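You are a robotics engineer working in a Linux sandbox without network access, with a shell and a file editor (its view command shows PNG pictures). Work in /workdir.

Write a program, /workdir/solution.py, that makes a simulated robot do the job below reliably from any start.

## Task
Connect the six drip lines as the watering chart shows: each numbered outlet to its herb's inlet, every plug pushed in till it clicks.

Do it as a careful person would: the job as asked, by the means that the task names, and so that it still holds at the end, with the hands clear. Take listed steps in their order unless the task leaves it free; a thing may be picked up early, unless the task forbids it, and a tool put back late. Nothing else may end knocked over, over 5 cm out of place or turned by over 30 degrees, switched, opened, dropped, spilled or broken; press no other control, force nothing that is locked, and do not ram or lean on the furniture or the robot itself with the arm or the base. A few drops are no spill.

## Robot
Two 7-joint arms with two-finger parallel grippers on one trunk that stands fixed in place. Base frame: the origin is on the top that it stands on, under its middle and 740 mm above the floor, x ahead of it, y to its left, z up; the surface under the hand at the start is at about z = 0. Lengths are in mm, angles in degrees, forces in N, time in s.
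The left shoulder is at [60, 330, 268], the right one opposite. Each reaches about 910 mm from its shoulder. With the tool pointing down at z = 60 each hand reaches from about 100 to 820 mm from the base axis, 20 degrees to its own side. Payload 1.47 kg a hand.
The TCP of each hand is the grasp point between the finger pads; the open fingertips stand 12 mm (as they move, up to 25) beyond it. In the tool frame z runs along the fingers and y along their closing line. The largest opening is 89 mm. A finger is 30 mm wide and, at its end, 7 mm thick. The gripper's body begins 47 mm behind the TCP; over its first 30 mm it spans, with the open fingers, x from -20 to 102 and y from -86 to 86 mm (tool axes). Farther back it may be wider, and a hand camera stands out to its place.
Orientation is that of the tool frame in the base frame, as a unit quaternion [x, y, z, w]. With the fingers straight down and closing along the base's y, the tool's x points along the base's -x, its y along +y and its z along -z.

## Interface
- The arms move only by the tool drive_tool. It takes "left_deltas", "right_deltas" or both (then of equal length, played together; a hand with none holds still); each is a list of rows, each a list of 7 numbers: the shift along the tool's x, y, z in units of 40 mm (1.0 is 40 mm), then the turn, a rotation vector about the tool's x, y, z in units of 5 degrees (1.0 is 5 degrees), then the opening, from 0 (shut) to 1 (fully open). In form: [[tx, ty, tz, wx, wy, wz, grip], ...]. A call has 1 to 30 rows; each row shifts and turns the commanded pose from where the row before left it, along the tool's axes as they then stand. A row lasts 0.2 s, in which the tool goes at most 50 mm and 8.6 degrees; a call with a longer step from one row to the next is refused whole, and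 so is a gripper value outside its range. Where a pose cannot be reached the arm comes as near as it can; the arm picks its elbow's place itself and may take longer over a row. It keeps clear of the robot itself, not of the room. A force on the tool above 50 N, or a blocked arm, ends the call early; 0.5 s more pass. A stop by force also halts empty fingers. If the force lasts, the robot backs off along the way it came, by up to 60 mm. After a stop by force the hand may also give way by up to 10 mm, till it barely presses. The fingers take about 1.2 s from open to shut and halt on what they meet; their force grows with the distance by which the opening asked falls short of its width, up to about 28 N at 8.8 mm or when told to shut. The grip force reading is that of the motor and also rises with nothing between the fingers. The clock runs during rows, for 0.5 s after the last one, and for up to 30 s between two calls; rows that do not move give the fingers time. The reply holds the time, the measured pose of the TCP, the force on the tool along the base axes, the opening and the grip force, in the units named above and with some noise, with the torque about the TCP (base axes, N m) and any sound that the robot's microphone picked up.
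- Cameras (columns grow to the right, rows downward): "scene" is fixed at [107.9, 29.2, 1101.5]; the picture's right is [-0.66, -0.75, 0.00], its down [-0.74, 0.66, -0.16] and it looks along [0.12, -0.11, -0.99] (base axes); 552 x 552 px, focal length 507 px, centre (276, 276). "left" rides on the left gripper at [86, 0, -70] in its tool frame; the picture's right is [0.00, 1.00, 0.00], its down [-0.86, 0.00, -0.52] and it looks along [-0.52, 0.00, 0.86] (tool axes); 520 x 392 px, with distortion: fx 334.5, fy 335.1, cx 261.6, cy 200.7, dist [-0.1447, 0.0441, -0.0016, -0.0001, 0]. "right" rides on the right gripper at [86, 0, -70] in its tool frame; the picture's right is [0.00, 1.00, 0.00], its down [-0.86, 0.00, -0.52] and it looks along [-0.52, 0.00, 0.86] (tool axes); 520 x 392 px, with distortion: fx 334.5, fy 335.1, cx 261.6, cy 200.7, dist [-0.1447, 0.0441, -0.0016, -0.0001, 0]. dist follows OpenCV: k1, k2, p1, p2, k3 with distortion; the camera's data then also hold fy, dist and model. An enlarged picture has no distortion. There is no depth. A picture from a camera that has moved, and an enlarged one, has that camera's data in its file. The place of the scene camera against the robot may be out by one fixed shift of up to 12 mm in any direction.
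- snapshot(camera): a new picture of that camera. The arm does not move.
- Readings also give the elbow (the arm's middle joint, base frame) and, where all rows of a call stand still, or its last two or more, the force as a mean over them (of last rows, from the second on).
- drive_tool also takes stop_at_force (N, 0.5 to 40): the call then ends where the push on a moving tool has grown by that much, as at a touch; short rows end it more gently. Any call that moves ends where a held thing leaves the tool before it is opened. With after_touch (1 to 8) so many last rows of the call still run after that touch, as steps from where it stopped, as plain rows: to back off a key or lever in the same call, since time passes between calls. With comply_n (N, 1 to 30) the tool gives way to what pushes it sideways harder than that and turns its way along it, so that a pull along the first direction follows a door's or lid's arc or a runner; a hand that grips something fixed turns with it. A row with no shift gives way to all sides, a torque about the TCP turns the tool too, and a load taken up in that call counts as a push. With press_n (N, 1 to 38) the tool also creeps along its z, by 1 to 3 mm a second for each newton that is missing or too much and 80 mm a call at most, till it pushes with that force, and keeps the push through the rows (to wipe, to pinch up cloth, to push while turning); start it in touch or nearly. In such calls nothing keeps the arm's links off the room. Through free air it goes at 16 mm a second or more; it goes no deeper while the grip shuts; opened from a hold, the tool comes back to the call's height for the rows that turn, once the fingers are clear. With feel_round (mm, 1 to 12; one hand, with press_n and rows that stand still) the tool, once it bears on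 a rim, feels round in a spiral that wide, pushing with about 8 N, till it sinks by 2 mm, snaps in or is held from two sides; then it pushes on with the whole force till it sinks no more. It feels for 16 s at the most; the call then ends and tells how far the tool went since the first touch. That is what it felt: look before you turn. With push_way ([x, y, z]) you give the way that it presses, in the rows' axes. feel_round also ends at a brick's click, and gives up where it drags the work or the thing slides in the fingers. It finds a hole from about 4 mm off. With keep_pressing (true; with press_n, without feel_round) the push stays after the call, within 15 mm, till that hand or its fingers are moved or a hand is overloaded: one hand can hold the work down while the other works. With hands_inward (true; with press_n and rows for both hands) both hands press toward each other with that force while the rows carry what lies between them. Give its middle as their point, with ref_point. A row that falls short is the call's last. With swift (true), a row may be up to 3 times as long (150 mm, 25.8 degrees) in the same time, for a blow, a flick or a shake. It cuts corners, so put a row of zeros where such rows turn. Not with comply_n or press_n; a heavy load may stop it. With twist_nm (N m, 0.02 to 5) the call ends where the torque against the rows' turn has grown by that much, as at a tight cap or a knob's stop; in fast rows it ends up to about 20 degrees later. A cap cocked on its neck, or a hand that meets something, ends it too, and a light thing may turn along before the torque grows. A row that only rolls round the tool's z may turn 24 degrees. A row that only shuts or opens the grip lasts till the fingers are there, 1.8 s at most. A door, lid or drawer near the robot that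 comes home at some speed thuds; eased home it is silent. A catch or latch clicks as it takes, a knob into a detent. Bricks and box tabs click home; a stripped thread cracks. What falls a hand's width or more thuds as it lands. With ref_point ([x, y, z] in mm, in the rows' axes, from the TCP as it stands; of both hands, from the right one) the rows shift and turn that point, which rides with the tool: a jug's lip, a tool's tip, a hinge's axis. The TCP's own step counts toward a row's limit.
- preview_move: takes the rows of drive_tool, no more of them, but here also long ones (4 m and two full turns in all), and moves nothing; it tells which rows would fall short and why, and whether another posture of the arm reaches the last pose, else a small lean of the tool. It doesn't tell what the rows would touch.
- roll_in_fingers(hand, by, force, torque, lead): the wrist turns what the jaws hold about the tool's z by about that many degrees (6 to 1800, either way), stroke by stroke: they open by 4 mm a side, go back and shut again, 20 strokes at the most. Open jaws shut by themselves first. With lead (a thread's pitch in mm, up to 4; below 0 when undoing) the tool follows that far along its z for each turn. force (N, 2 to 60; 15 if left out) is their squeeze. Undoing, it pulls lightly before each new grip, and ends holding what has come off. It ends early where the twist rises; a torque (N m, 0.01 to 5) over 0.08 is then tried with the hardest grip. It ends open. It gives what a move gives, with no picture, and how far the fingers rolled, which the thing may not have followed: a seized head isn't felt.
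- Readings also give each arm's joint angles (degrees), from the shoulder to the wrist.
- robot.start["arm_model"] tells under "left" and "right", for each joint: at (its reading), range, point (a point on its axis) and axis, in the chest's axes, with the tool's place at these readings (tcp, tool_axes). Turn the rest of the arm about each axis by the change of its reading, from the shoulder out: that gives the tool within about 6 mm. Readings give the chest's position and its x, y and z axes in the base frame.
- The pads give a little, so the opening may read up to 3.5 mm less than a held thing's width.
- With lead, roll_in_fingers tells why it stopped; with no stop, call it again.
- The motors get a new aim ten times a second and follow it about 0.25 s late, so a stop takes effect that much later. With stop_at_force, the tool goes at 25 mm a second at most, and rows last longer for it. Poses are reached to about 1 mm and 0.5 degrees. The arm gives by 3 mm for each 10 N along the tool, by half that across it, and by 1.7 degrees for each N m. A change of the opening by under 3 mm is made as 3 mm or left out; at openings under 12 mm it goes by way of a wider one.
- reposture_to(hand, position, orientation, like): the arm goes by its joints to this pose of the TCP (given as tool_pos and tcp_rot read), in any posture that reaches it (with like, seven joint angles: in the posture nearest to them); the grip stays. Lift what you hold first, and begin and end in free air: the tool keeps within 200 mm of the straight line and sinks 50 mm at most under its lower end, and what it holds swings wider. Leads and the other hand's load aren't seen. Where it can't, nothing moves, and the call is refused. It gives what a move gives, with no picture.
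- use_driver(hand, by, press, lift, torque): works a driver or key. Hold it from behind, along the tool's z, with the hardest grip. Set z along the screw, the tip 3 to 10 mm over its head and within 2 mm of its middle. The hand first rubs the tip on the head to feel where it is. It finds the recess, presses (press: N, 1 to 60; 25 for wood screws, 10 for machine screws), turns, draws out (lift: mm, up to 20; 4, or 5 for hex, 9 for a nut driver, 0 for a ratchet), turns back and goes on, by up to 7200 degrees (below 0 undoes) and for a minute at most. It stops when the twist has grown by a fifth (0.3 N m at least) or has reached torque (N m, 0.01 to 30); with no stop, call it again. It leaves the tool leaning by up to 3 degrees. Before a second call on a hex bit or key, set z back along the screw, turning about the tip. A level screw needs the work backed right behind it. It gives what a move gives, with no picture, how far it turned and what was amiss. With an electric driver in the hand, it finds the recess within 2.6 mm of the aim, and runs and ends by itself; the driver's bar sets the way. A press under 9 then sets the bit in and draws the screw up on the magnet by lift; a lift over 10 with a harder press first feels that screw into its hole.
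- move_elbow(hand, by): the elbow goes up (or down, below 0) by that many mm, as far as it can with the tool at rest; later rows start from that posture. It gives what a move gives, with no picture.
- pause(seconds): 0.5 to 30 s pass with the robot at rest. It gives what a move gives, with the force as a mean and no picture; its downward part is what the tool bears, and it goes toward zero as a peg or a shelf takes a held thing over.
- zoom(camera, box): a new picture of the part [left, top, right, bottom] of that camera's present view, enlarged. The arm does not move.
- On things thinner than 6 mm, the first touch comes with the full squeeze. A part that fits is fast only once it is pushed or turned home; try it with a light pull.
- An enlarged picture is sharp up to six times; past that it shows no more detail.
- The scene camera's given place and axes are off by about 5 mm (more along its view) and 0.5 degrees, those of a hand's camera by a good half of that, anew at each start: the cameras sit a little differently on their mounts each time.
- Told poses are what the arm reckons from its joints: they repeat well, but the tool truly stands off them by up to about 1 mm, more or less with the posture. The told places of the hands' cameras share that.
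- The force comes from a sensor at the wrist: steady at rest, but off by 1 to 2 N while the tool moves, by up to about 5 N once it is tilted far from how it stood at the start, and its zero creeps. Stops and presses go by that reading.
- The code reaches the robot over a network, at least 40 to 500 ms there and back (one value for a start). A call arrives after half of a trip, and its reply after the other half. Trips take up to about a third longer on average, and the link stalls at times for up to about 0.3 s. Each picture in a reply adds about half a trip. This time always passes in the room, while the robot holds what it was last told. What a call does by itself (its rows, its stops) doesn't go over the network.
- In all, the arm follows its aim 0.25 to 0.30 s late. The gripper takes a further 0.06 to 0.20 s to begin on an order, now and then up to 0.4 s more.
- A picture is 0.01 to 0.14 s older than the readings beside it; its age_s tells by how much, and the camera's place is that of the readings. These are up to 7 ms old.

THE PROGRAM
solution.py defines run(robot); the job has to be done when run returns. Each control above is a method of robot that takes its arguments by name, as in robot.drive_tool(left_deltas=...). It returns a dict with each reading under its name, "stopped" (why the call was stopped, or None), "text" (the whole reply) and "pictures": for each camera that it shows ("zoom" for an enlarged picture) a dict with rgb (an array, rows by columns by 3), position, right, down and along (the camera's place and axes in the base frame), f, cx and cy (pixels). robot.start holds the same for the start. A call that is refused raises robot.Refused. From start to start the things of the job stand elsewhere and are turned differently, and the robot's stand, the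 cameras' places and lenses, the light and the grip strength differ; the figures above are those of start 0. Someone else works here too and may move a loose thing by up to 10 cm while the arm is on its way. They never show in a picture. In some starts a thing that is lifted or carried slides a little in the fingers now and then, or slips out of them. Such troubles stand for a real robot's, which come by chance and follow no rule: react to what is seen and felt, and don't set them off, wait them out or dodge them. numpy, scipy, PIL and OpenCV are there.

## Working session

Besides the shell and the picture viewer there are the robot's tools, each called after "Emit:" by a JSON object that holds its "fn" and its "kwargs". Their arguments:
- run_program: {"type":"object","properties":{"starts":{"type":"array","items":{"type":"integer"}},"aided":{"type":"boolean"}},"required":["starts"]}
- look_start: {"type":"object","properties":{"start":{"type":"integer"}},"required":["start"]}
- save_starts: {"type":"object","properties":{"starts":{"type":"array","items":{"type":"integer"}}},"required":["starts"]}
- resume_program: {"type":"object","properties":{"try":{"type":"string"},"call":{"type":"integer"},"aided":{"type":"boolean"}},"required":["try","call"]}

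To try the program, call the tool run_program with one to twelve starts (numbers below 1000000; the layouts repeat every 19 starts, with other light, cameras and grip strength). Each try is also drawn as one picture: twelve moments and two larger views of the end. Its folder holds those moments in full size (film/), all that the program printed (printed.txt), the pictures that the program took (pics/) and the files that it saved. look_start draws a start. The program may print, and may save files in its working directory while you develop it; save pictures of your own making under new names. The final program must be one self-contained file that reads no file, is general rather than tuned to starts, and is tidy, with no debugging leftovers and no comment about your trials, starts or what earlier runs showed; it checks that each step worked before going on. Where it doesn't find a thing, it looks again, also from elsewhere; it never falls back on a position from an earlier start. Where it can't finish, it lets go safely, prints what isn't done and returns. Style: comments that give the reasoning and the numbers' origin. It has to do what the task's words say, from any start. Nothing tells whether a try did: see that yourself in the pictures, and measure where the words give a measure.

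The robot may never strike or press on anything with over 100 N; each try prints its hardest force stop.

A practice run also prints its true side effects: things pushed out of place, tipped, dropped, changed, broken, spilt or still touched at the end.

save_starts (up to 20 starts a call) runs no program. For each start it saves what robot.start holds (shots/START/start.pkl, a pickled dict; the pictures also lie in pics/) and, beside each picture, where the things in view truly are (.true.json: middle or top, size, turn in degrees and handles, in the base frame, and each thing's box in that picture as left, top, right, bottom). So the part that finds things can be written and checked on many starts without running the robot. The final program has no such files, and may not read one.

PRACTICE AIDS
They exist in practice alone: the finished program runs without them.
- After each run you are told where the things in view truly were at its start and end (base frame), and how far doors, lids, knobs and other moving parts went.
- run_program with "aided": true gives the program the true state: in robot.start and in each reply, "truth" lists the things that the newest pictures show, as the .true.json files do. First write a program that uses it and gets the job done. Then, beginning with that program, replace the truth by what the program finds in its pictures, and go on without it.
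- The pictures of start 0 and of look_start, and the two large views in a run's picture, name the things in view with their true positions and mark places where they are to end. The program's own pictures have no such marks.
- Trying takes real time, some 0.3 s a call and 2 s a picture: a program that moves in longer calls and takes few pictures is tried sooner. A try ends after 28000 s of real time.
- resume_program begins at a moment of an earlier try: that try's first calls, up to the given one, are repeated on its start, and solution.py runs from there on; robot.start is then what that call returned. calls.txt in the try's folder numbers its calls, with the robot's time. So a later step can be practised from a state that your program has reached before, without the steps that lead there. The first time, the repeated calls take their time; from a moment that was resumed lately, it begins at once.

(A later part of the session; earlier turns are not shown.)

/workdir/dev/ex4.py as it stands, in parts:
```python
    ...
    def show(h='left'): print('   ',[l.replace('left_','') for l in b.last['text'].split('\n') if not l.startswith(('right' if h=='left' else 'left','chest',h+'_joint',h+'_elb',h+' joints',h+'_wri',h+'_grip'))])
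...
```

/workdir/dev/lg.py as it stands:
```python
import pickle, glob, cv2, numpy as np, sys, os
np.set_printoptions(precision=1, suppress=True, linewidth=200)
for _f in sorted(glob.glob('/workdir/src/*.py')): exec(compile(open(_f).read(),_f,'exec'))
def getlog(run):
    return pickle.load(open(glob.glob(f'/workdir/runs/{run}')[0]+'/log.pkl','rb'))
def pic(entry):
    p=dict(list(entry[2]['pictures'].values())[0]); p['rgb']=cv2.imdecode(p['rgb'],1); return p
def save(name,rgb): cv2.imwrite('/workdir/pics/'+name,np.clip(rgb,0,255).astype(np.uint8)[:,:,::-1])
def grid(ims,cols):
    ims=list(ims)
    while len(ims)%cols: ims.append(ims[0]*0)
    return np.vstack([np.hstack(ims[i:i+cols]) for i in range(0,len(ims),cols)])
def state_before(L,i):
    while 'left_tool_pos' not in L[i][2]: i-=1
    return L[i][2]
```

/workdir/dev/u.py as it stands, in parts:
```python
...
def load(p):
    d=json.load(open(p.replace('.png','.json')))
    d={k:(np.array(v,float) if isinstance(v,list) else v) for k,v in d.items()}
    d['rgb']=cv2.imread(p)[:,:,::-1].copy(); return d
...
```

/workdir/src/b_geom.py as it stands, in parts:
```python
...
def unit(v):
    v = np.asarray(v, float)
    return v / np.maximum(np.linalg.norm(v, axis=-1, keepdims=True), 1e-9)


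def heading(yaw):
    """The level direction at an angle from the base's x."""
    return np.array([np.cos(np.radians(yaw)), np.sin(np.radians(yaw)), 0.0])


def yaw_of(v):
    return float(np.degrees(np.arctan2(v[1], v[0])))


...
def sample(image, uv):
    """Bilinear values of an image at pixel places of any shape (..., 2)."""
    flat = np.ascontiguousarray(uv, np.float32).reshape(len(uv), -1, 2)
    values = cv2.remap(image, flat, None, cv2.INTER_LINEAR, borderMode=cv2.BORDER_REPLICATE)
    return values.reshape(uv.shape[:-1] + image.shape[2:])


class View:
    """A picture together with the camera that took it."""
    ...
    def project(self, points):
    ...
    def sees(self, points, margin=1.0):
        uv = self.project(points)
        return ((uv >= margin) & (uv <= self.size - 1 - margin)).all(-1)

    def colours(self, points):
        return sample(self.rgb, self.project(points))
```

View /workdir/pics/a.png

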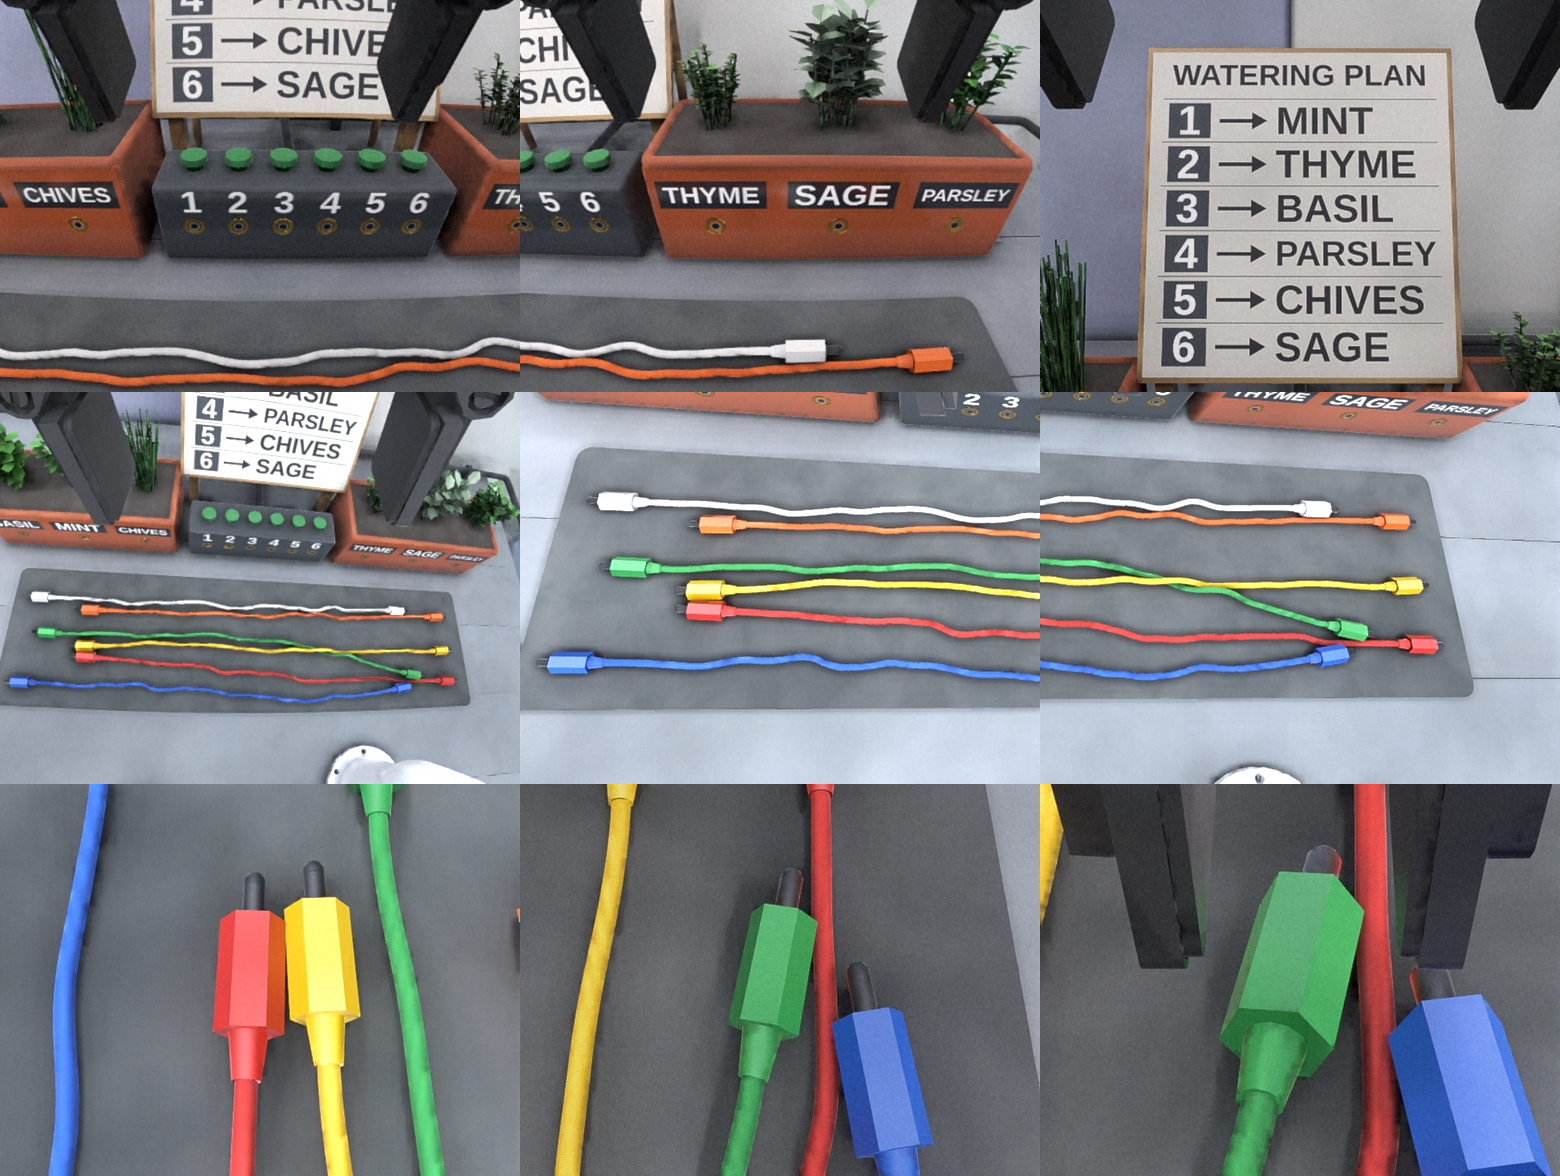

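```bash
cd /workdir/dev; python -c "
from lg import *
ims=[];E=[]
for i in range(19):
    d=pickle.load(open(f'../shots/{i}/start.pkl','rb'))
    for h in ('left','right'):
        v=View(d['pictures'][h]); R=Rotation.from_quat(d[h+'_tcp_rot']).as_matrix()
        E.append(np.r_[(v.eye-d[h+'_tool_pos'])@R,(R.T@v.axes)[:,2]*100,v.focal,v.centre,v.dist*100]); ims.append(v.rgb)
E=np.array(E); print(np.round(E.mean(0),2).tolist(),np.round(E.std(0),2).tolist())
L=getlog('009_start0'); a=np.max([pic(L[i])['rgb'] for i in (1,7,9,11,13,17)],0); b=np.mean([pic(L[i])['rgb'] for i in (2,35,37,39,41,44)],0)
m=np.mean(ims,0)
def up(x):
    x=cv2.resize(np.ascontiguousarray(x[240:392,30:170]).astype(np.float32)*1.5,None,fx=4,fy=4,interpolation=cv2.INTER_CUBIC); return x
save('a.png',np.hstack([up(a),up(b),up(m)]))
"
```

```text
[86.28, -0.03, -69.75, -51.69, 0.04, 85.6, 334.5, 335.1, 261.6, 200.7, -14.47, 4.41, -0.16, -0.01, 0.0] [0.52, 0.5, 0.46, 0.08, 0.1, 0.05, 0.0, 0.0, 0.0, 0.0, 0.0, 0.0, 0.0, 0.0, 0.0]
```

View /workdir/pics/a.png

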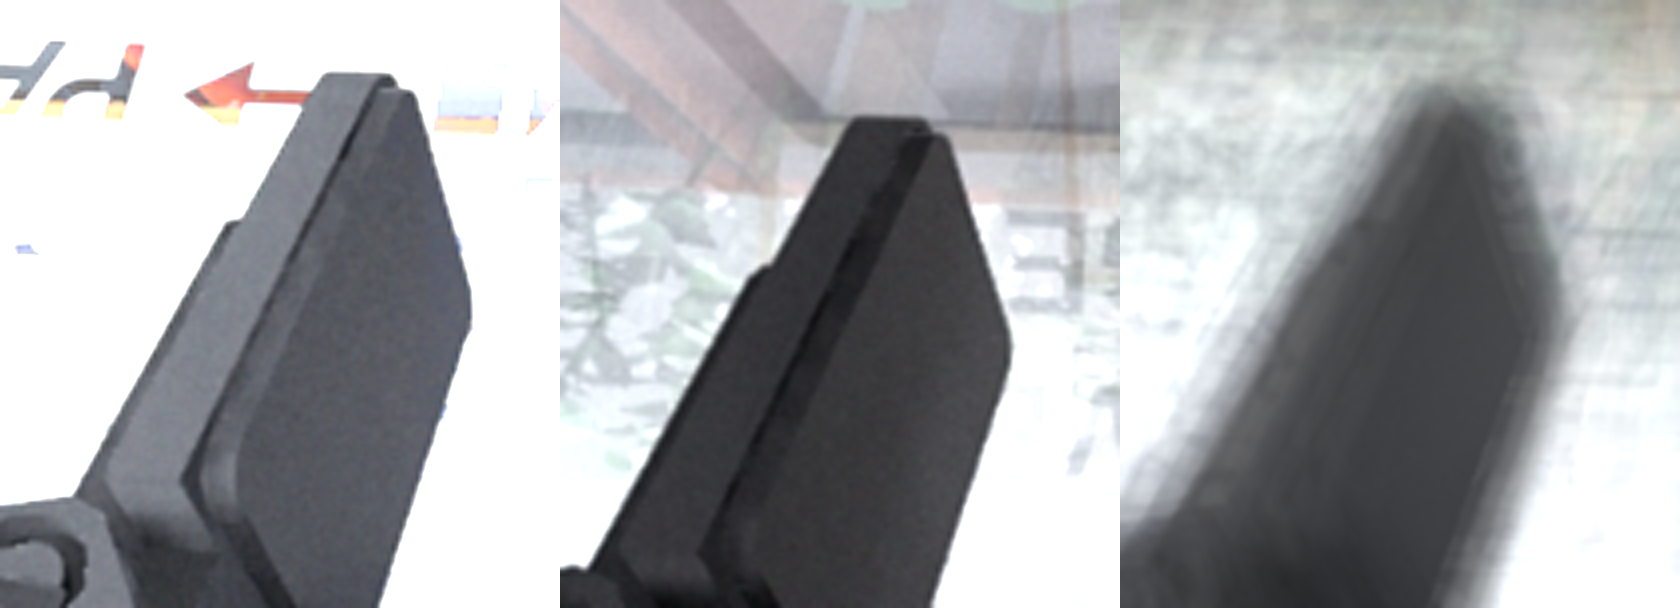

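```bash
cd /workdir; cat > src/d_fit.py <<'EOF'
# ------------------------------------------------- fitting shapes to pictures

def blur(image, sigma):
    return cv2.GaussianBlur(np.asarray(image, np.float32), (0, 0), sigma)


def search(score, start, spread, rounds=8, count=400):
    """Maximise a vectorised score by the cross-entropy method: (best, its score)."""
    rng = np.random.default_rng(0)
    best = np.array(start, float)
    tries = best + rng.standard_normal((3 * count, len(best))) * spread
    for _ in range(rounds):
        tries[0] = best
        scores = score(tries)
        elite = tries[np.argsort(-scores)[:count // 8]]
        best = elite[0]
        # Spread about the best try, not the mean, so the search does not close in too early.
        mix = rng.standard_normal((count, len(elite))) / np.sqrt(len(elite))
        tries = elite[:len(elite) // 4].mean(0) + 0.9 * mix @ (elite - best)
    return best, float(scores.max())


def across(view, image, a, b, inside, gap, count=7):
    """Mean step of an image across the segments a-b, inner side minus outer, and their lengths in px."""
    t = ((np.arange(count) + 0.5) / count)[:, None]
    ua, ub = view.project(a), view.project(b)
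    if view.dist.any():
        uv = view.project(a[..., None, :] + (b - a)[..., None, :] * t)
    else:
        uv = ua[..., None, :] + (ub - ua)[..., None, :] * t
    normal = unit(ub - ua)[..., ::-1] * [1, -1]
    normal *= np.sign((normal * (view.project(inside) - ua)).sum(-1, keepdims=True))
    offset = gap * normal[..., None, :]
    step = sample(image, uv + offset) - sample(image, uv - offset)
    return step.mean(2), np.linalg.norm(ub - ua, axis=-1)


def mount_error(camera, views):
    """How far the camera sits from its given place, in tool axes, judged by the open fingers.

    In the mean of several pictures the dark fingers stay and the background fades.
    """
    grey = np.mean([view.rgb.mean(2) for view in views], 0)
    edges = np.concatenate([FINGER_EDGES, FINGER_EDGES * [1, -1, 1]])
    inside = np.array([[4, 46 * np.sign(edge[0, 1]), -4] for edge in edges])
    shift = np.zeros(3)
    for sigma, spread in ((2.5, 2.5), (0.8, 0.4)):
        image = blur(grey, sigma)

        def score(shifts):
            s = shifts[:, None]
            step, _ = across(camera, image, edges[:, 0] - s, edges[:, 1] - s, inside - s, sigma)
            return np.sqrt(np.maximum(-step, 0)).mean(1)

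        shift, _ = search(score, shift, spread)
    return shift


EOF
cd dev; python -c "
from lg import *
import lg
np.set_printoptions(precision=2)
L=getlog('009_start0')
for i in (1,7,9,11,13,17,19,23,25,29,31):
    s=state_before(L,i); v=View(pic(L[i])); R=Rotation.from_quat(s['left_tcp_rot']).as_matrix(); print(i,(v.eye-s['left_tool_pos'])@R,(R.T@v.axes)[:,2]*57.3)
def edges(p):
    return np.array([[[p[0],44.4,7],[p[0],44.4,-16]],[[-10,44.4,p[1]],[11,44.4,p[1]]],[[p[2],46.8,p[3]],[p[2],49.8,p[3]]],[[p[2],p[4],9],[p[2],p[4],-2]]],float)
S=[]
for i in range(19):
    d=pickle.load(open(f'../shots/{i}/start.pkl','rb'))
    for h in ('left','right'):
        v=View(d['pictures'][h]); R=Rotation.from_quat(d[h+'_tcp_rot']).as_matrix()
        v.eye=(v.eye-d[h+'_tool_pos'])@R; v.axes=R.T@v.axes; S.append(v)
p=np.array([-14,11,15,12,50.8])
for it in range(3):
    lg.FINGER_EDGES=edges(p); sh=np.array([mount_error(v,[v]) for v in S]); print('mean',sh.mean(0),np.median(sh,0),sh.std(0))
    sh-=sh.mean(0)*[1,0,1]
    G=[blur(v.rgb.mean(2),1.5 if it==0 else 0.8) for v in S]
    def sc(P):
        e=np.array([edges(x) for x in P]); e=np.concatenate([e,e*[1,-1,1]],1); ins=np.array([[4,46*np.sign(x[0,1]),-4] for x in e[0]])
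        return sum(np.sqrt(np.maximum(-across(v,g,e[:,:,0]-s,e[:,:,1]-s,ins-s,1)[0],0)).mean(1) for v,g,s in zip(S,G,sh))/38
    p,s=search(sc,p,0.7,8,120); print(p,s)
print(sh.T)
"
```

```text
1 [ 85.86   0.21 -69.57] [-29.63  -0.    49.05]
7 [ 86.13   0.29 -69.28] [-29.56  -0.06  49.09]
9 [ 86.15   0.2  -69.34] [-29.6   -0.03  49.06]
11 [ 85.49   0.4  -69.39] [-29.59  -0.07  49.07]
13 [ 85.86  -0.11 -69.54] [-29.56   0.12  49.08]
17 [ 85.97   0.34 -69.51] [-29.61   0.05  49.05]
19 [ 85.66   0.16 -69.44] [-29.57   0.09  49.08]
23 [ 86.37  -0.63 -69.62] [-29.67  -0.06  49.02]
25 [ 86.08   0.05 -69.37] [-29.69  -0.06  49.01]
29 [ 86.16  -0.18 -69.68] [-29.68  -0.02  49.01]
31 [ 86.1   -0.43 -69.46] [-29.58   0.    49.08]
mean [0.46 0.02 0.42] [ 1.09 -0.16  0.41] [2.79 1.83 3.34]
[-14.37  10.71  13.93  12.09  52.95] 5.956852912902832
mean [0.1  0.   0.03] [ 0.58 -0.17  0.07] [2.62 1.85 3.43]
[-14.33  10.71  13.23  12.66  53.39] 7.377004623413086
mean [ 0.02  0.   -0.01] [ 0.49 -0.15  0.04] [2.62 1.85 3.43]
[-14.36  10.71  13.24  12.63  53.38] 7.377343654632568
[[ 0.7   1.23  2.03  1.54  1.89  4.8  -4.64  0.52  1.34 -0.76  3.36 -0.52 -2.52 -0.16 -0.81 -4.67 -4.15  3.18  1.93  0.48  0.46 -2.23  3.82 -5.96 -0.34 -2.64  0.63 -4.6  -3.07 -1.02  2.36 -1.92
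   4.16  0.47  2.65  0.3   1.18  0.96]
 [-2.03 -0.08  1.64 -0.14  1.27 -2.63 -3.67 -0.5  -0.16 -1.21  2.05 -0.41  1.95  2.36  3.61 -0.6  -2.24 -3.47  1.17  1.72 -1.1  -0.47  0.23 -1.03 -0.85 -0.23 -1.55  0.26  0.89 -3.04  0.05  4.3
   1.6   1.68 -2.1  -0.47  1.01  2.37]
 [-1.87  2.86 -2.99 -4.2   0.29 -2.52  5.25  1.02 -1.16  1.7   0.23  3.65 -0.13  2.86  1.11  4.85  4.31 -0.96 -8.4   1.   -1.93  7.24 -2.98  3.41 -3.28 -2.56  1.31  7.85 -2.17  1.1  -1.93 -5.51
  -2.57 -4.3  -2.57  1.37 -0.2   0.79]]
```

```bash
cd /workdir; cat > src/a_head.py <<'EOF'
import itertools
from dataclasses import dataclass

import cv2
import numpy as np
from scipy import ndimage
from scipy.optimize import linear_sum_assignment
from scipy.spatial.transform import Rotation

UP = np.array([0.0, 0.0, 1.0])

# The gripper (data sheet, and its outline as the hand camera sees it; tool axes).
FULL_OPENING = 88.8
FINGER_REACH = 25.0        # from the TCP to the tips when nearly shut
FINGER_HALF = 15.0         # half of a finger's width
FINGER_THICK = 7.0
HAND_HALF = 62.0           # half of the hand's width at its knuckles when nearly shut
FINGER_EDGES = np.array([  # of one open finger: pad's far side, pad's end, tip, back
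    [[-14.4, 44.4, 7.0], [-14.4, 44.4, -16.0]],
    [[-10.0, 44.4, 10.7], [11.0, 44.4, 10.7]],
    [[13.2, 47.5, 12.6], [13.2, 51.5, 12.6]],
    [[13.2, 53.4, 9.0], [13.2, 53.4, -2.0]]])

# A plug, measured in close pictures: a hexagonal body, a nose before it, a boot behind.
BODY_HALF = 13.0
BODY_RADIUS = 8.08         # to a corner; 14 mm across the flats
NOSE = 12.0
BOOT = 10.0
LINE_RADIUS = 3.0
HUES = {"red": 357, "orange": 18, "yellow": 49, "green": 132, "blue": 222}
COLOURS = (*HUES, "white")

# A socket: a dark hole with a thin white rim, inside a brass ring (radii).
RIM, RING_INNER, RING_OUTER = 3.6, 5.7, 8.2


class Setback(Exception):
    """A step did not work. The job looks again and tries another way."""


EOF
sed -i 's/((2.5, 2.5), (0.8, 0.4))/((2.5, 3.5), (0.8, 0.5))/' src/d_fit.py
cat > src/e_rig.py <<'EOF'
# ------------------------------------------------------ sockets and the chart

@dataclass(eq=False)
class Socket:
    centre: np.ndarray
    axis: np.ndarray = None        # the way a plug goes in
    name: str = ""
    is_outlet: bool = False
    partner: "Socket" = None       # the socket that the chart joins it to
    colour: str = None             # of the plug that is in it
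    misses: int = 0


def ring_response(rgb):
    """How much each place of a 1 mm grid looks like a brass ring around a dark hole."""
    light = rgb.mean(2)
    brass = blur((rgb[..., 1] - rgb[..., 2]) / (blur(light, 6) + 20), 0.7)

    def around(image, radius):
        angles = np.radians(np.arange(0, 360, 30))
        return np.array([np.roll(image, (round(radius * np.sin(a)), round(radius * np.cos(a))), (0, 1))
                         for a in angles])

    # Two thirds of the way round, the ring has to be yellower than both its sides.
    ring = around(brass, (RING_INNER + RING_OUTER) / 2) - np.maximum(around(brass, RING_OUTER + 3), brass)
    return blur(np.sort(ring, 0)[3:8].mean(0), 0.7)


def find_rings(views):
    """The twelve places where at least two views agree on a ring, or fewer if some are missing."""
    depths = np.arange(50, 151, 3) + max(view.eye[0] for view in views) + 100
    heights = np.arange(10, 90)
    ys = np.arange(round(min(v.eye[1] for v in views)) - 220, max(v.eye[1] for v in views) + 220)
    volume = np.zeros((len(depths), len(heights), len(ys)), np.float32)
    for layer, x in zip(volume, depths):
        votes = np.zeros((len(views),) + layer.shape, np.float32)
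        for vote, view in zip(votes, views):
            near = np.abs(ys - view.eye[1]) < 220
            points = np.stack(np.broadcast_arrays(x, ys[near], heights[:, None]), -1)
            vote[:, near] = ring_response(view.colours(points)) * view.sees(points, 12)
        layer[:] = np.sort(votes, 0)[-2]
    best, rings, strengths = volume.max(0), [], []
    for _ in range(13):
        row, column = np.unravel_index(best.argmax(), best.shape)
        rings.append(np.array([depths[volume[:, row, column].argmax()], ys[column], heights[row]], float))
        strengths.append(best[row, column])
        best[:, max(column - 20, 0):column + 21] = 0
    print('ring strengths', np.round(strengths, 2).tolist())  #DBG
    return [ring for ring, s in zip(rings[:12], strengths) if s > max(2 * strengths[12], 0.03)]


def fit_ring(views, centre, axis, spread):
    """The middle of a socket from the edges of its ring and rim, and how clearly they show."""
    side = np.cross(UP, axis)
    angles = np.radians(np.arange(0, 360, 12))[:, None]
    circle = np.cos(angles) * side + np.sin(angles) * UP
    for gap, spread in ((1.0, spread), (0.4, 0.5)):
        images = []
        for view in views:
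            px_per_mm = view.focal[0] / np.linalg.norm(centre - view.eye)
            rgb = blur(view.rgb, max(0.7 * gap * px_per_mm, 0.5))
            images.append((rgb[..., 1] - rgb[..., 2], rgb.mean(2)))

        def score(centres):
            total = 0
            for view, (brass, light) in zip(views, images):
                def on(image, radius):
                    return sample(image, view.project(centres[:, None] + radius * circle))
                steps = [on(brass, RING_OUTER - gap) - on(brass, RING_OUTER + gap),
                         on(brass, RING_INNER + gap) - on(brass, RING_INNER - gap),
                         on(light, RIM) - (on(light, RIM - 1.2) + on(light, RIM + 1.2)) / 2]
                total = total + np.mean([np.arcsinh(step / 10).mean(1) for step in steps], 0)
            return total / len(views)

        centre, clarity = search(score, centre, spread)
    return centre, clarity


def make_sockets(rings, views):
    """Sockets from left to right. Those of one box share a face, whose normal they get."""
    sockets = []
    for ring in sorted(rings, key=lambda ring: -ring[1]):
        nearest = sorted(views, key=lambda view: abs(view.eye[1] - ring[1]))[:3]
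        centre, _ = fit_ring([v for v in nearest if v.sees(ring, 12)], ring, heading(0), 1.5)
        sockets.append(Socket(centre))
    for socket in sockets:
        # Outlets stand 35 mm apart, inlets 98 mm.
        gaps = sorted(np.linalg.norm(socket.centre - other.centre) for other in sockets)
        socket.is_outlet = bool(gaps[1] < 60)
    for _, box in itertools.groupby(sockets, lambda socket: socket.is_outlet):
        box = list(box)
        x, y, _ = np.array([socket.centre for socket in box]).T
        slope = np.polyfit(y, x, 1)[0] if len(box) > 1 else 0.0
        for socket in box:
            socket.axis = unit([1.0, -slope, 0.0])
    return sockets


def blobs(mask, least):
    """Boxes (left, top, width, height, area) of the mask's parts, and the mask without smaller ones."""
    _, labels, stats, _ = cv2.connectedComponentsWithStats(mask.astype(np.uint8))
    keep = 1 + np.flatnonzero(stats[1:, 4] >= least)
    return stats[keep], np.isin(labels, keep)


def otsu(values):
    return cv2.threshold(np.clip(values, 0, 255).astype(np.uint8), 0, 255, cv2.THRESH_OTSU)[0]


def glyph(ink, mask):
    """A word or digit cut out and brought to one size, so that a dot product compares two."""
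    rows, columns = np.nonzero(mask)
    if not len(rows):
        raise Setback("some writing could not be made out")
    cut = ink[rows.min():rows.max() + 1, columns.min():columns.max() + 1]
    small = blur(cv2.resize(cut, (96, 24), interpolation=cv2.INTER_AREA), 1.3)
    return unit((small - small.mean()).ravel())


def without_rim(mask):
    """The mask without those parts that touch its border."""
    labels, _ = ndimage.label(mask)
    return mask & ~np.isin(labels, np.concatenate([labels[0], labels[-1], labels[:, 0], labels[:, -1]]))


def read_label(socket, views):
    """The white digit or word on the face above a socket, seen square on."""
    view = min(views, key=lambda view: abs(view.eye[1] - socket.centre[1]))
    half = 17 if socket.is_outlet else 48          # half way to the next socket
    left, up = np.meshgrid(np.arange(half, -half, -0.4), np.arange(46, 9, -0.4))
    points = socket.centre + left[..., None] * np.cross(UP, socket.axis) + up[..., None] * UP
    ink = view.colours(points).min(2)
    return glyph(ink, without_rim(blobs(ink > otsu(ink), 60)[1]))


def read_chart(view, foot):
    """The chart's rows as (digit, word). A row is a dark tile with a digit, an arrow and a word."""
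    # Seen square on; the board leans back by about 20 degrees.
    lean = np.array([np.sin(np.radians(20)), 0, np.cos(np.radians(20))])
    left, up = np.meshgrid(np.arange(220, -220, -0.6), np.arange(380, -50, -0.6))
    points = foot + left[..., None] * heading(90) + up[..., None] * lean
    grey = view.colours(points).mean(2)
    paper = blur(cv2.morphologyEx(blur(grey, 1.5), cv2.MORPH_CLOSE, np.ones((91, 91))), 10)
    ink = 1 - grey / paper
    marks, dark = blobs(ink > 0.33, 60)
    x, y, w, h, area = marks.T
    # Tiles measure about 40 by 33 mm and stand in one column.
    tiles = marks[(w > 50) & (w < 90) & (h > 42) & (h < 80) & (area > 0.6 * w * h)]
    tiles = [t for t in tiles if (np.abs(tiles[:, 0] - t[0]) < 30).sum() >= 4]
    if len(tiles) != 6:
        raise Setback("the chart's six rows were not found")
    rows = []
    for left, top, width, height, _ in sorted(tiles, key=lambda tile: tile[1]):
        tile = np.s_[top + 2:top + height - 2, left + 2:left + width - 2]
        digit = glyph(-ink[tile], without_rim(blobs(~dark[tile], 60)[1]))
        in_row = (x > left + width) & (np.abs(y + h / 2 - top - height / 2) < height / 4) & (h < height)
        row = marks[in_row & (h > height / 6)]
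        row = row[np.argsort(row[:, 0])]
        if len(row) < 2:
            raise Setback("a row of the chart could not be read")
        # The word follows the arrow and ends at the first gap wider than those between letters.
        gaps = row[2:, 0] - row[1:-1, 0] - row[1:-1, 2]
        letters = row[1:2 + int(np.argmax(np.append(gaps > height / 3, True)))]
        mask = np.zeros_like(dark)
        for lx, ly, lw, lh, _ in letters:
            mask[ly:ly + lh, lx:lx + lw] = True
        rows.append((digit, glyph(ink, mask)))
    return rows


def pair_sockets(sockets, rows, views):
    """Join outlets to inlets by matching the chart's writing to the labels above the sockets."""
    chosen = []
    for column, is_outlet in enumerate((True, False)):
        group = [socket for socket in sockets if socket.is_outlet == is_outlet]
        if len(group) != len(rows):
            raise Setback("six outlets and six inlets were not found")
        likeness = np.array([row[column] for row in rows]) @ np.array([read_label(s, views) for s in group]).T
        order = linear_sum_assignment(-likeness)[1]
        print('likeness', np.round(likeness[np.arange(6), order], 2).tolist(), 'next', np.round(np.sort(likeness, 1)[:, -2], 2).tolist(), order)  #DBG
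        if (likeness.argmax(1) != order).any():
            raise Setback("the chart's writing does not match the labels clearly")
        for i, socket in enumerate(group):
            socket.name = f"{'outlet' if is_outlet else 'inlet'} {i + 1} from the left"
        chosen.append([group[i] for i in order])
    for outlet, inlet in zip(*chosen):
        outlet.partner, inlet.partner = inlet, outlet


EOF
cd dev; python -c "
from lg import *
import time
for run in ('009_start0','009_start6'):
    L=getlog(run); V=[]; ME={}
    for h in ('left','right'):
        ix=[i for i,e in enumerate(L) if e[0]=='snapshot' and e[1]['camera']==h][1:5]
        vs=[View(pic(L[i])) for i in ix]; s=state_before(L,ix[0]); R=Rotation.from_quat(s[h+'_tcp_rot']).as_matrix()
        cam=View(pic(L[ix[0]])); cam.eye=(cam.eye-s[h+'_tool_pos'])@R; cam.axes=R.T@cam.axes
        t=time.time(); ME[h]=me=mount_error(cam,vs); print(h,me,time.time()-t)
        for v in vs: v.eye+=R@me
        V+=vs
    t=time.time(); rings=find_rings(V); print(time.time()-t)
    S=make_sockets(rings,V); print(time.time()-t)
    print(np.array([s.centre for s in S]).T, [round(yaw_of(s.axis),1) for s in S])
    i=[i for i,e in enumerate(L) if e[0]=='zoom' and L[i-1][0]=='snapshot'][0]
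    mid=np.mean([s.centre for s in S if s.is_outlet],0)
    for j in (i,i-1):
        rows=read_chart(View(pic(L[j])),mid+[95,0,55]); pair_sockets(S,rows,V)
"
```

```text
left [ 0.4 -1.9 -2.1] 0.16019582748413086
right [1.4 0.4 3.1] 0.08564066886901855
ring strengths [0.3799999952316284, 0.3799999952316284, 0.3700000047683716, 0.3700000047683716, 0.3700000047683716, 0.3700000047683716, 0.18000000715255737, 0.17000000178813934, 0.14000000059604645, 0.14000000059604645, 0.14000000059604645, 0.12999999523162842, 0.029999999329447746]
2.7003393173217773
6.938857316970825
[[ 438.7  438.9  438.7  438.6  438.6  438.5  438.6  438.5  438.6  439.   438.9  439.2]
 [ 230.8  130.7   30.8  -69.1 -105.  -140.9 -176.9 -212.9 -249.  -348.9 -449.  -549. ]
 [  41.2   41.3   41.4   41.6   41.3   41.2   40.9   41.5   41.4   41.3   40.9   40.6]] [-0.0, -0.0, -0.0, 0.0, 0.0, 0.0, 0.0, 0.0, 0.0, 0.1, 0.1, 0.1]
likeness [0.98, 0.97, 0.98, 0.97, 0.98, 0.98] next [0.39, 0.61, 0.57, 0.24, 0.76, 0.72] [0 1 2 3 4 5]
likeness [0.95, 0.96, 0.95, 0.92, 0.89, 0.96] next [0.04, 0.18, 0.45, 0.1, 0.18, 0.5] [1 3 0 5 2 4]
likeness [0.96, 0.97, 0.98, 0.95, 0.98, 0.96] next [0.4, 0.6, 0.59, 0.23, 0.77, 0.68] [0 1 2 3 4 5]
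likeness [0.97, 0.97, 0.98, 0.95, 0.94, 0.94] next [0.03, 0.19, 0.5, 0.12, 0.17, 0.53] [1 3 0 5 2 4]
left [-2.6  1.7 -0.2] 0.08366966247558594
right [-0.   1.9  2.4] 0.08215785026550293
ring strengths [0.38999998569488525, 0.3700000047683716, 0.3700000047683716, 0.3700000047683716, 0.3700000047683716, 0.36000001430511475, 0.18000000715255737, 0.17000000178813934, 0.1599999964237213, 0.1599999964237213, 0.15000000596046448, 0.14000000059604645, 0.03999999910593033]
2.6517834663391113
6.843340158462524
[[ 438.   438.4  438.6  438.6  438.7  439.9  440.   439.7  440.   439.4  439.6  440.2]
 [ 429.3  329.5  229.4  129.4   93.4   57.1   20.9  -15.1  -51.1 -151.  -251.  -350.8]
 [  41.6   41.4   41.2   41.5   41.6   40.7   41.1   41.3   41.7   42.2   42.1   41.6]] [0.2, 0.2, 0.2, 0.5, 0.5, 0.5, 0.5, 0.5, 0.5, 0.2, 0.2, 0.2]
likeness [0.96, 0.95, 0.98, 0.97, 0.93, 0.97] next [0.41, 0.59, 0.6, 0.19, 0.75, 0.7] [0 1 2 3 4 5]
likeness [0.98, 0.93, 0.97, 0.93, 0.95, 0.96] next [0.04, 0.13, 0.46, 0.15, 0.13, 0.46] [1 3 0 5 2 4]
likeness [0.95, 0.99, 0.97, 0.98, 0.95, 0.94] next [0.42, 0.63, 0.57, 0.18, 0.77, 0.74] [0 1 2 3 4 5]
likeness [0.98, 0.93, 0.97, 0.95, 0.94, 0.97] next [0.05, 0.13, 0.47, 0.14, 0.11, 0.49] [1 3 0 5 2 4]
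```

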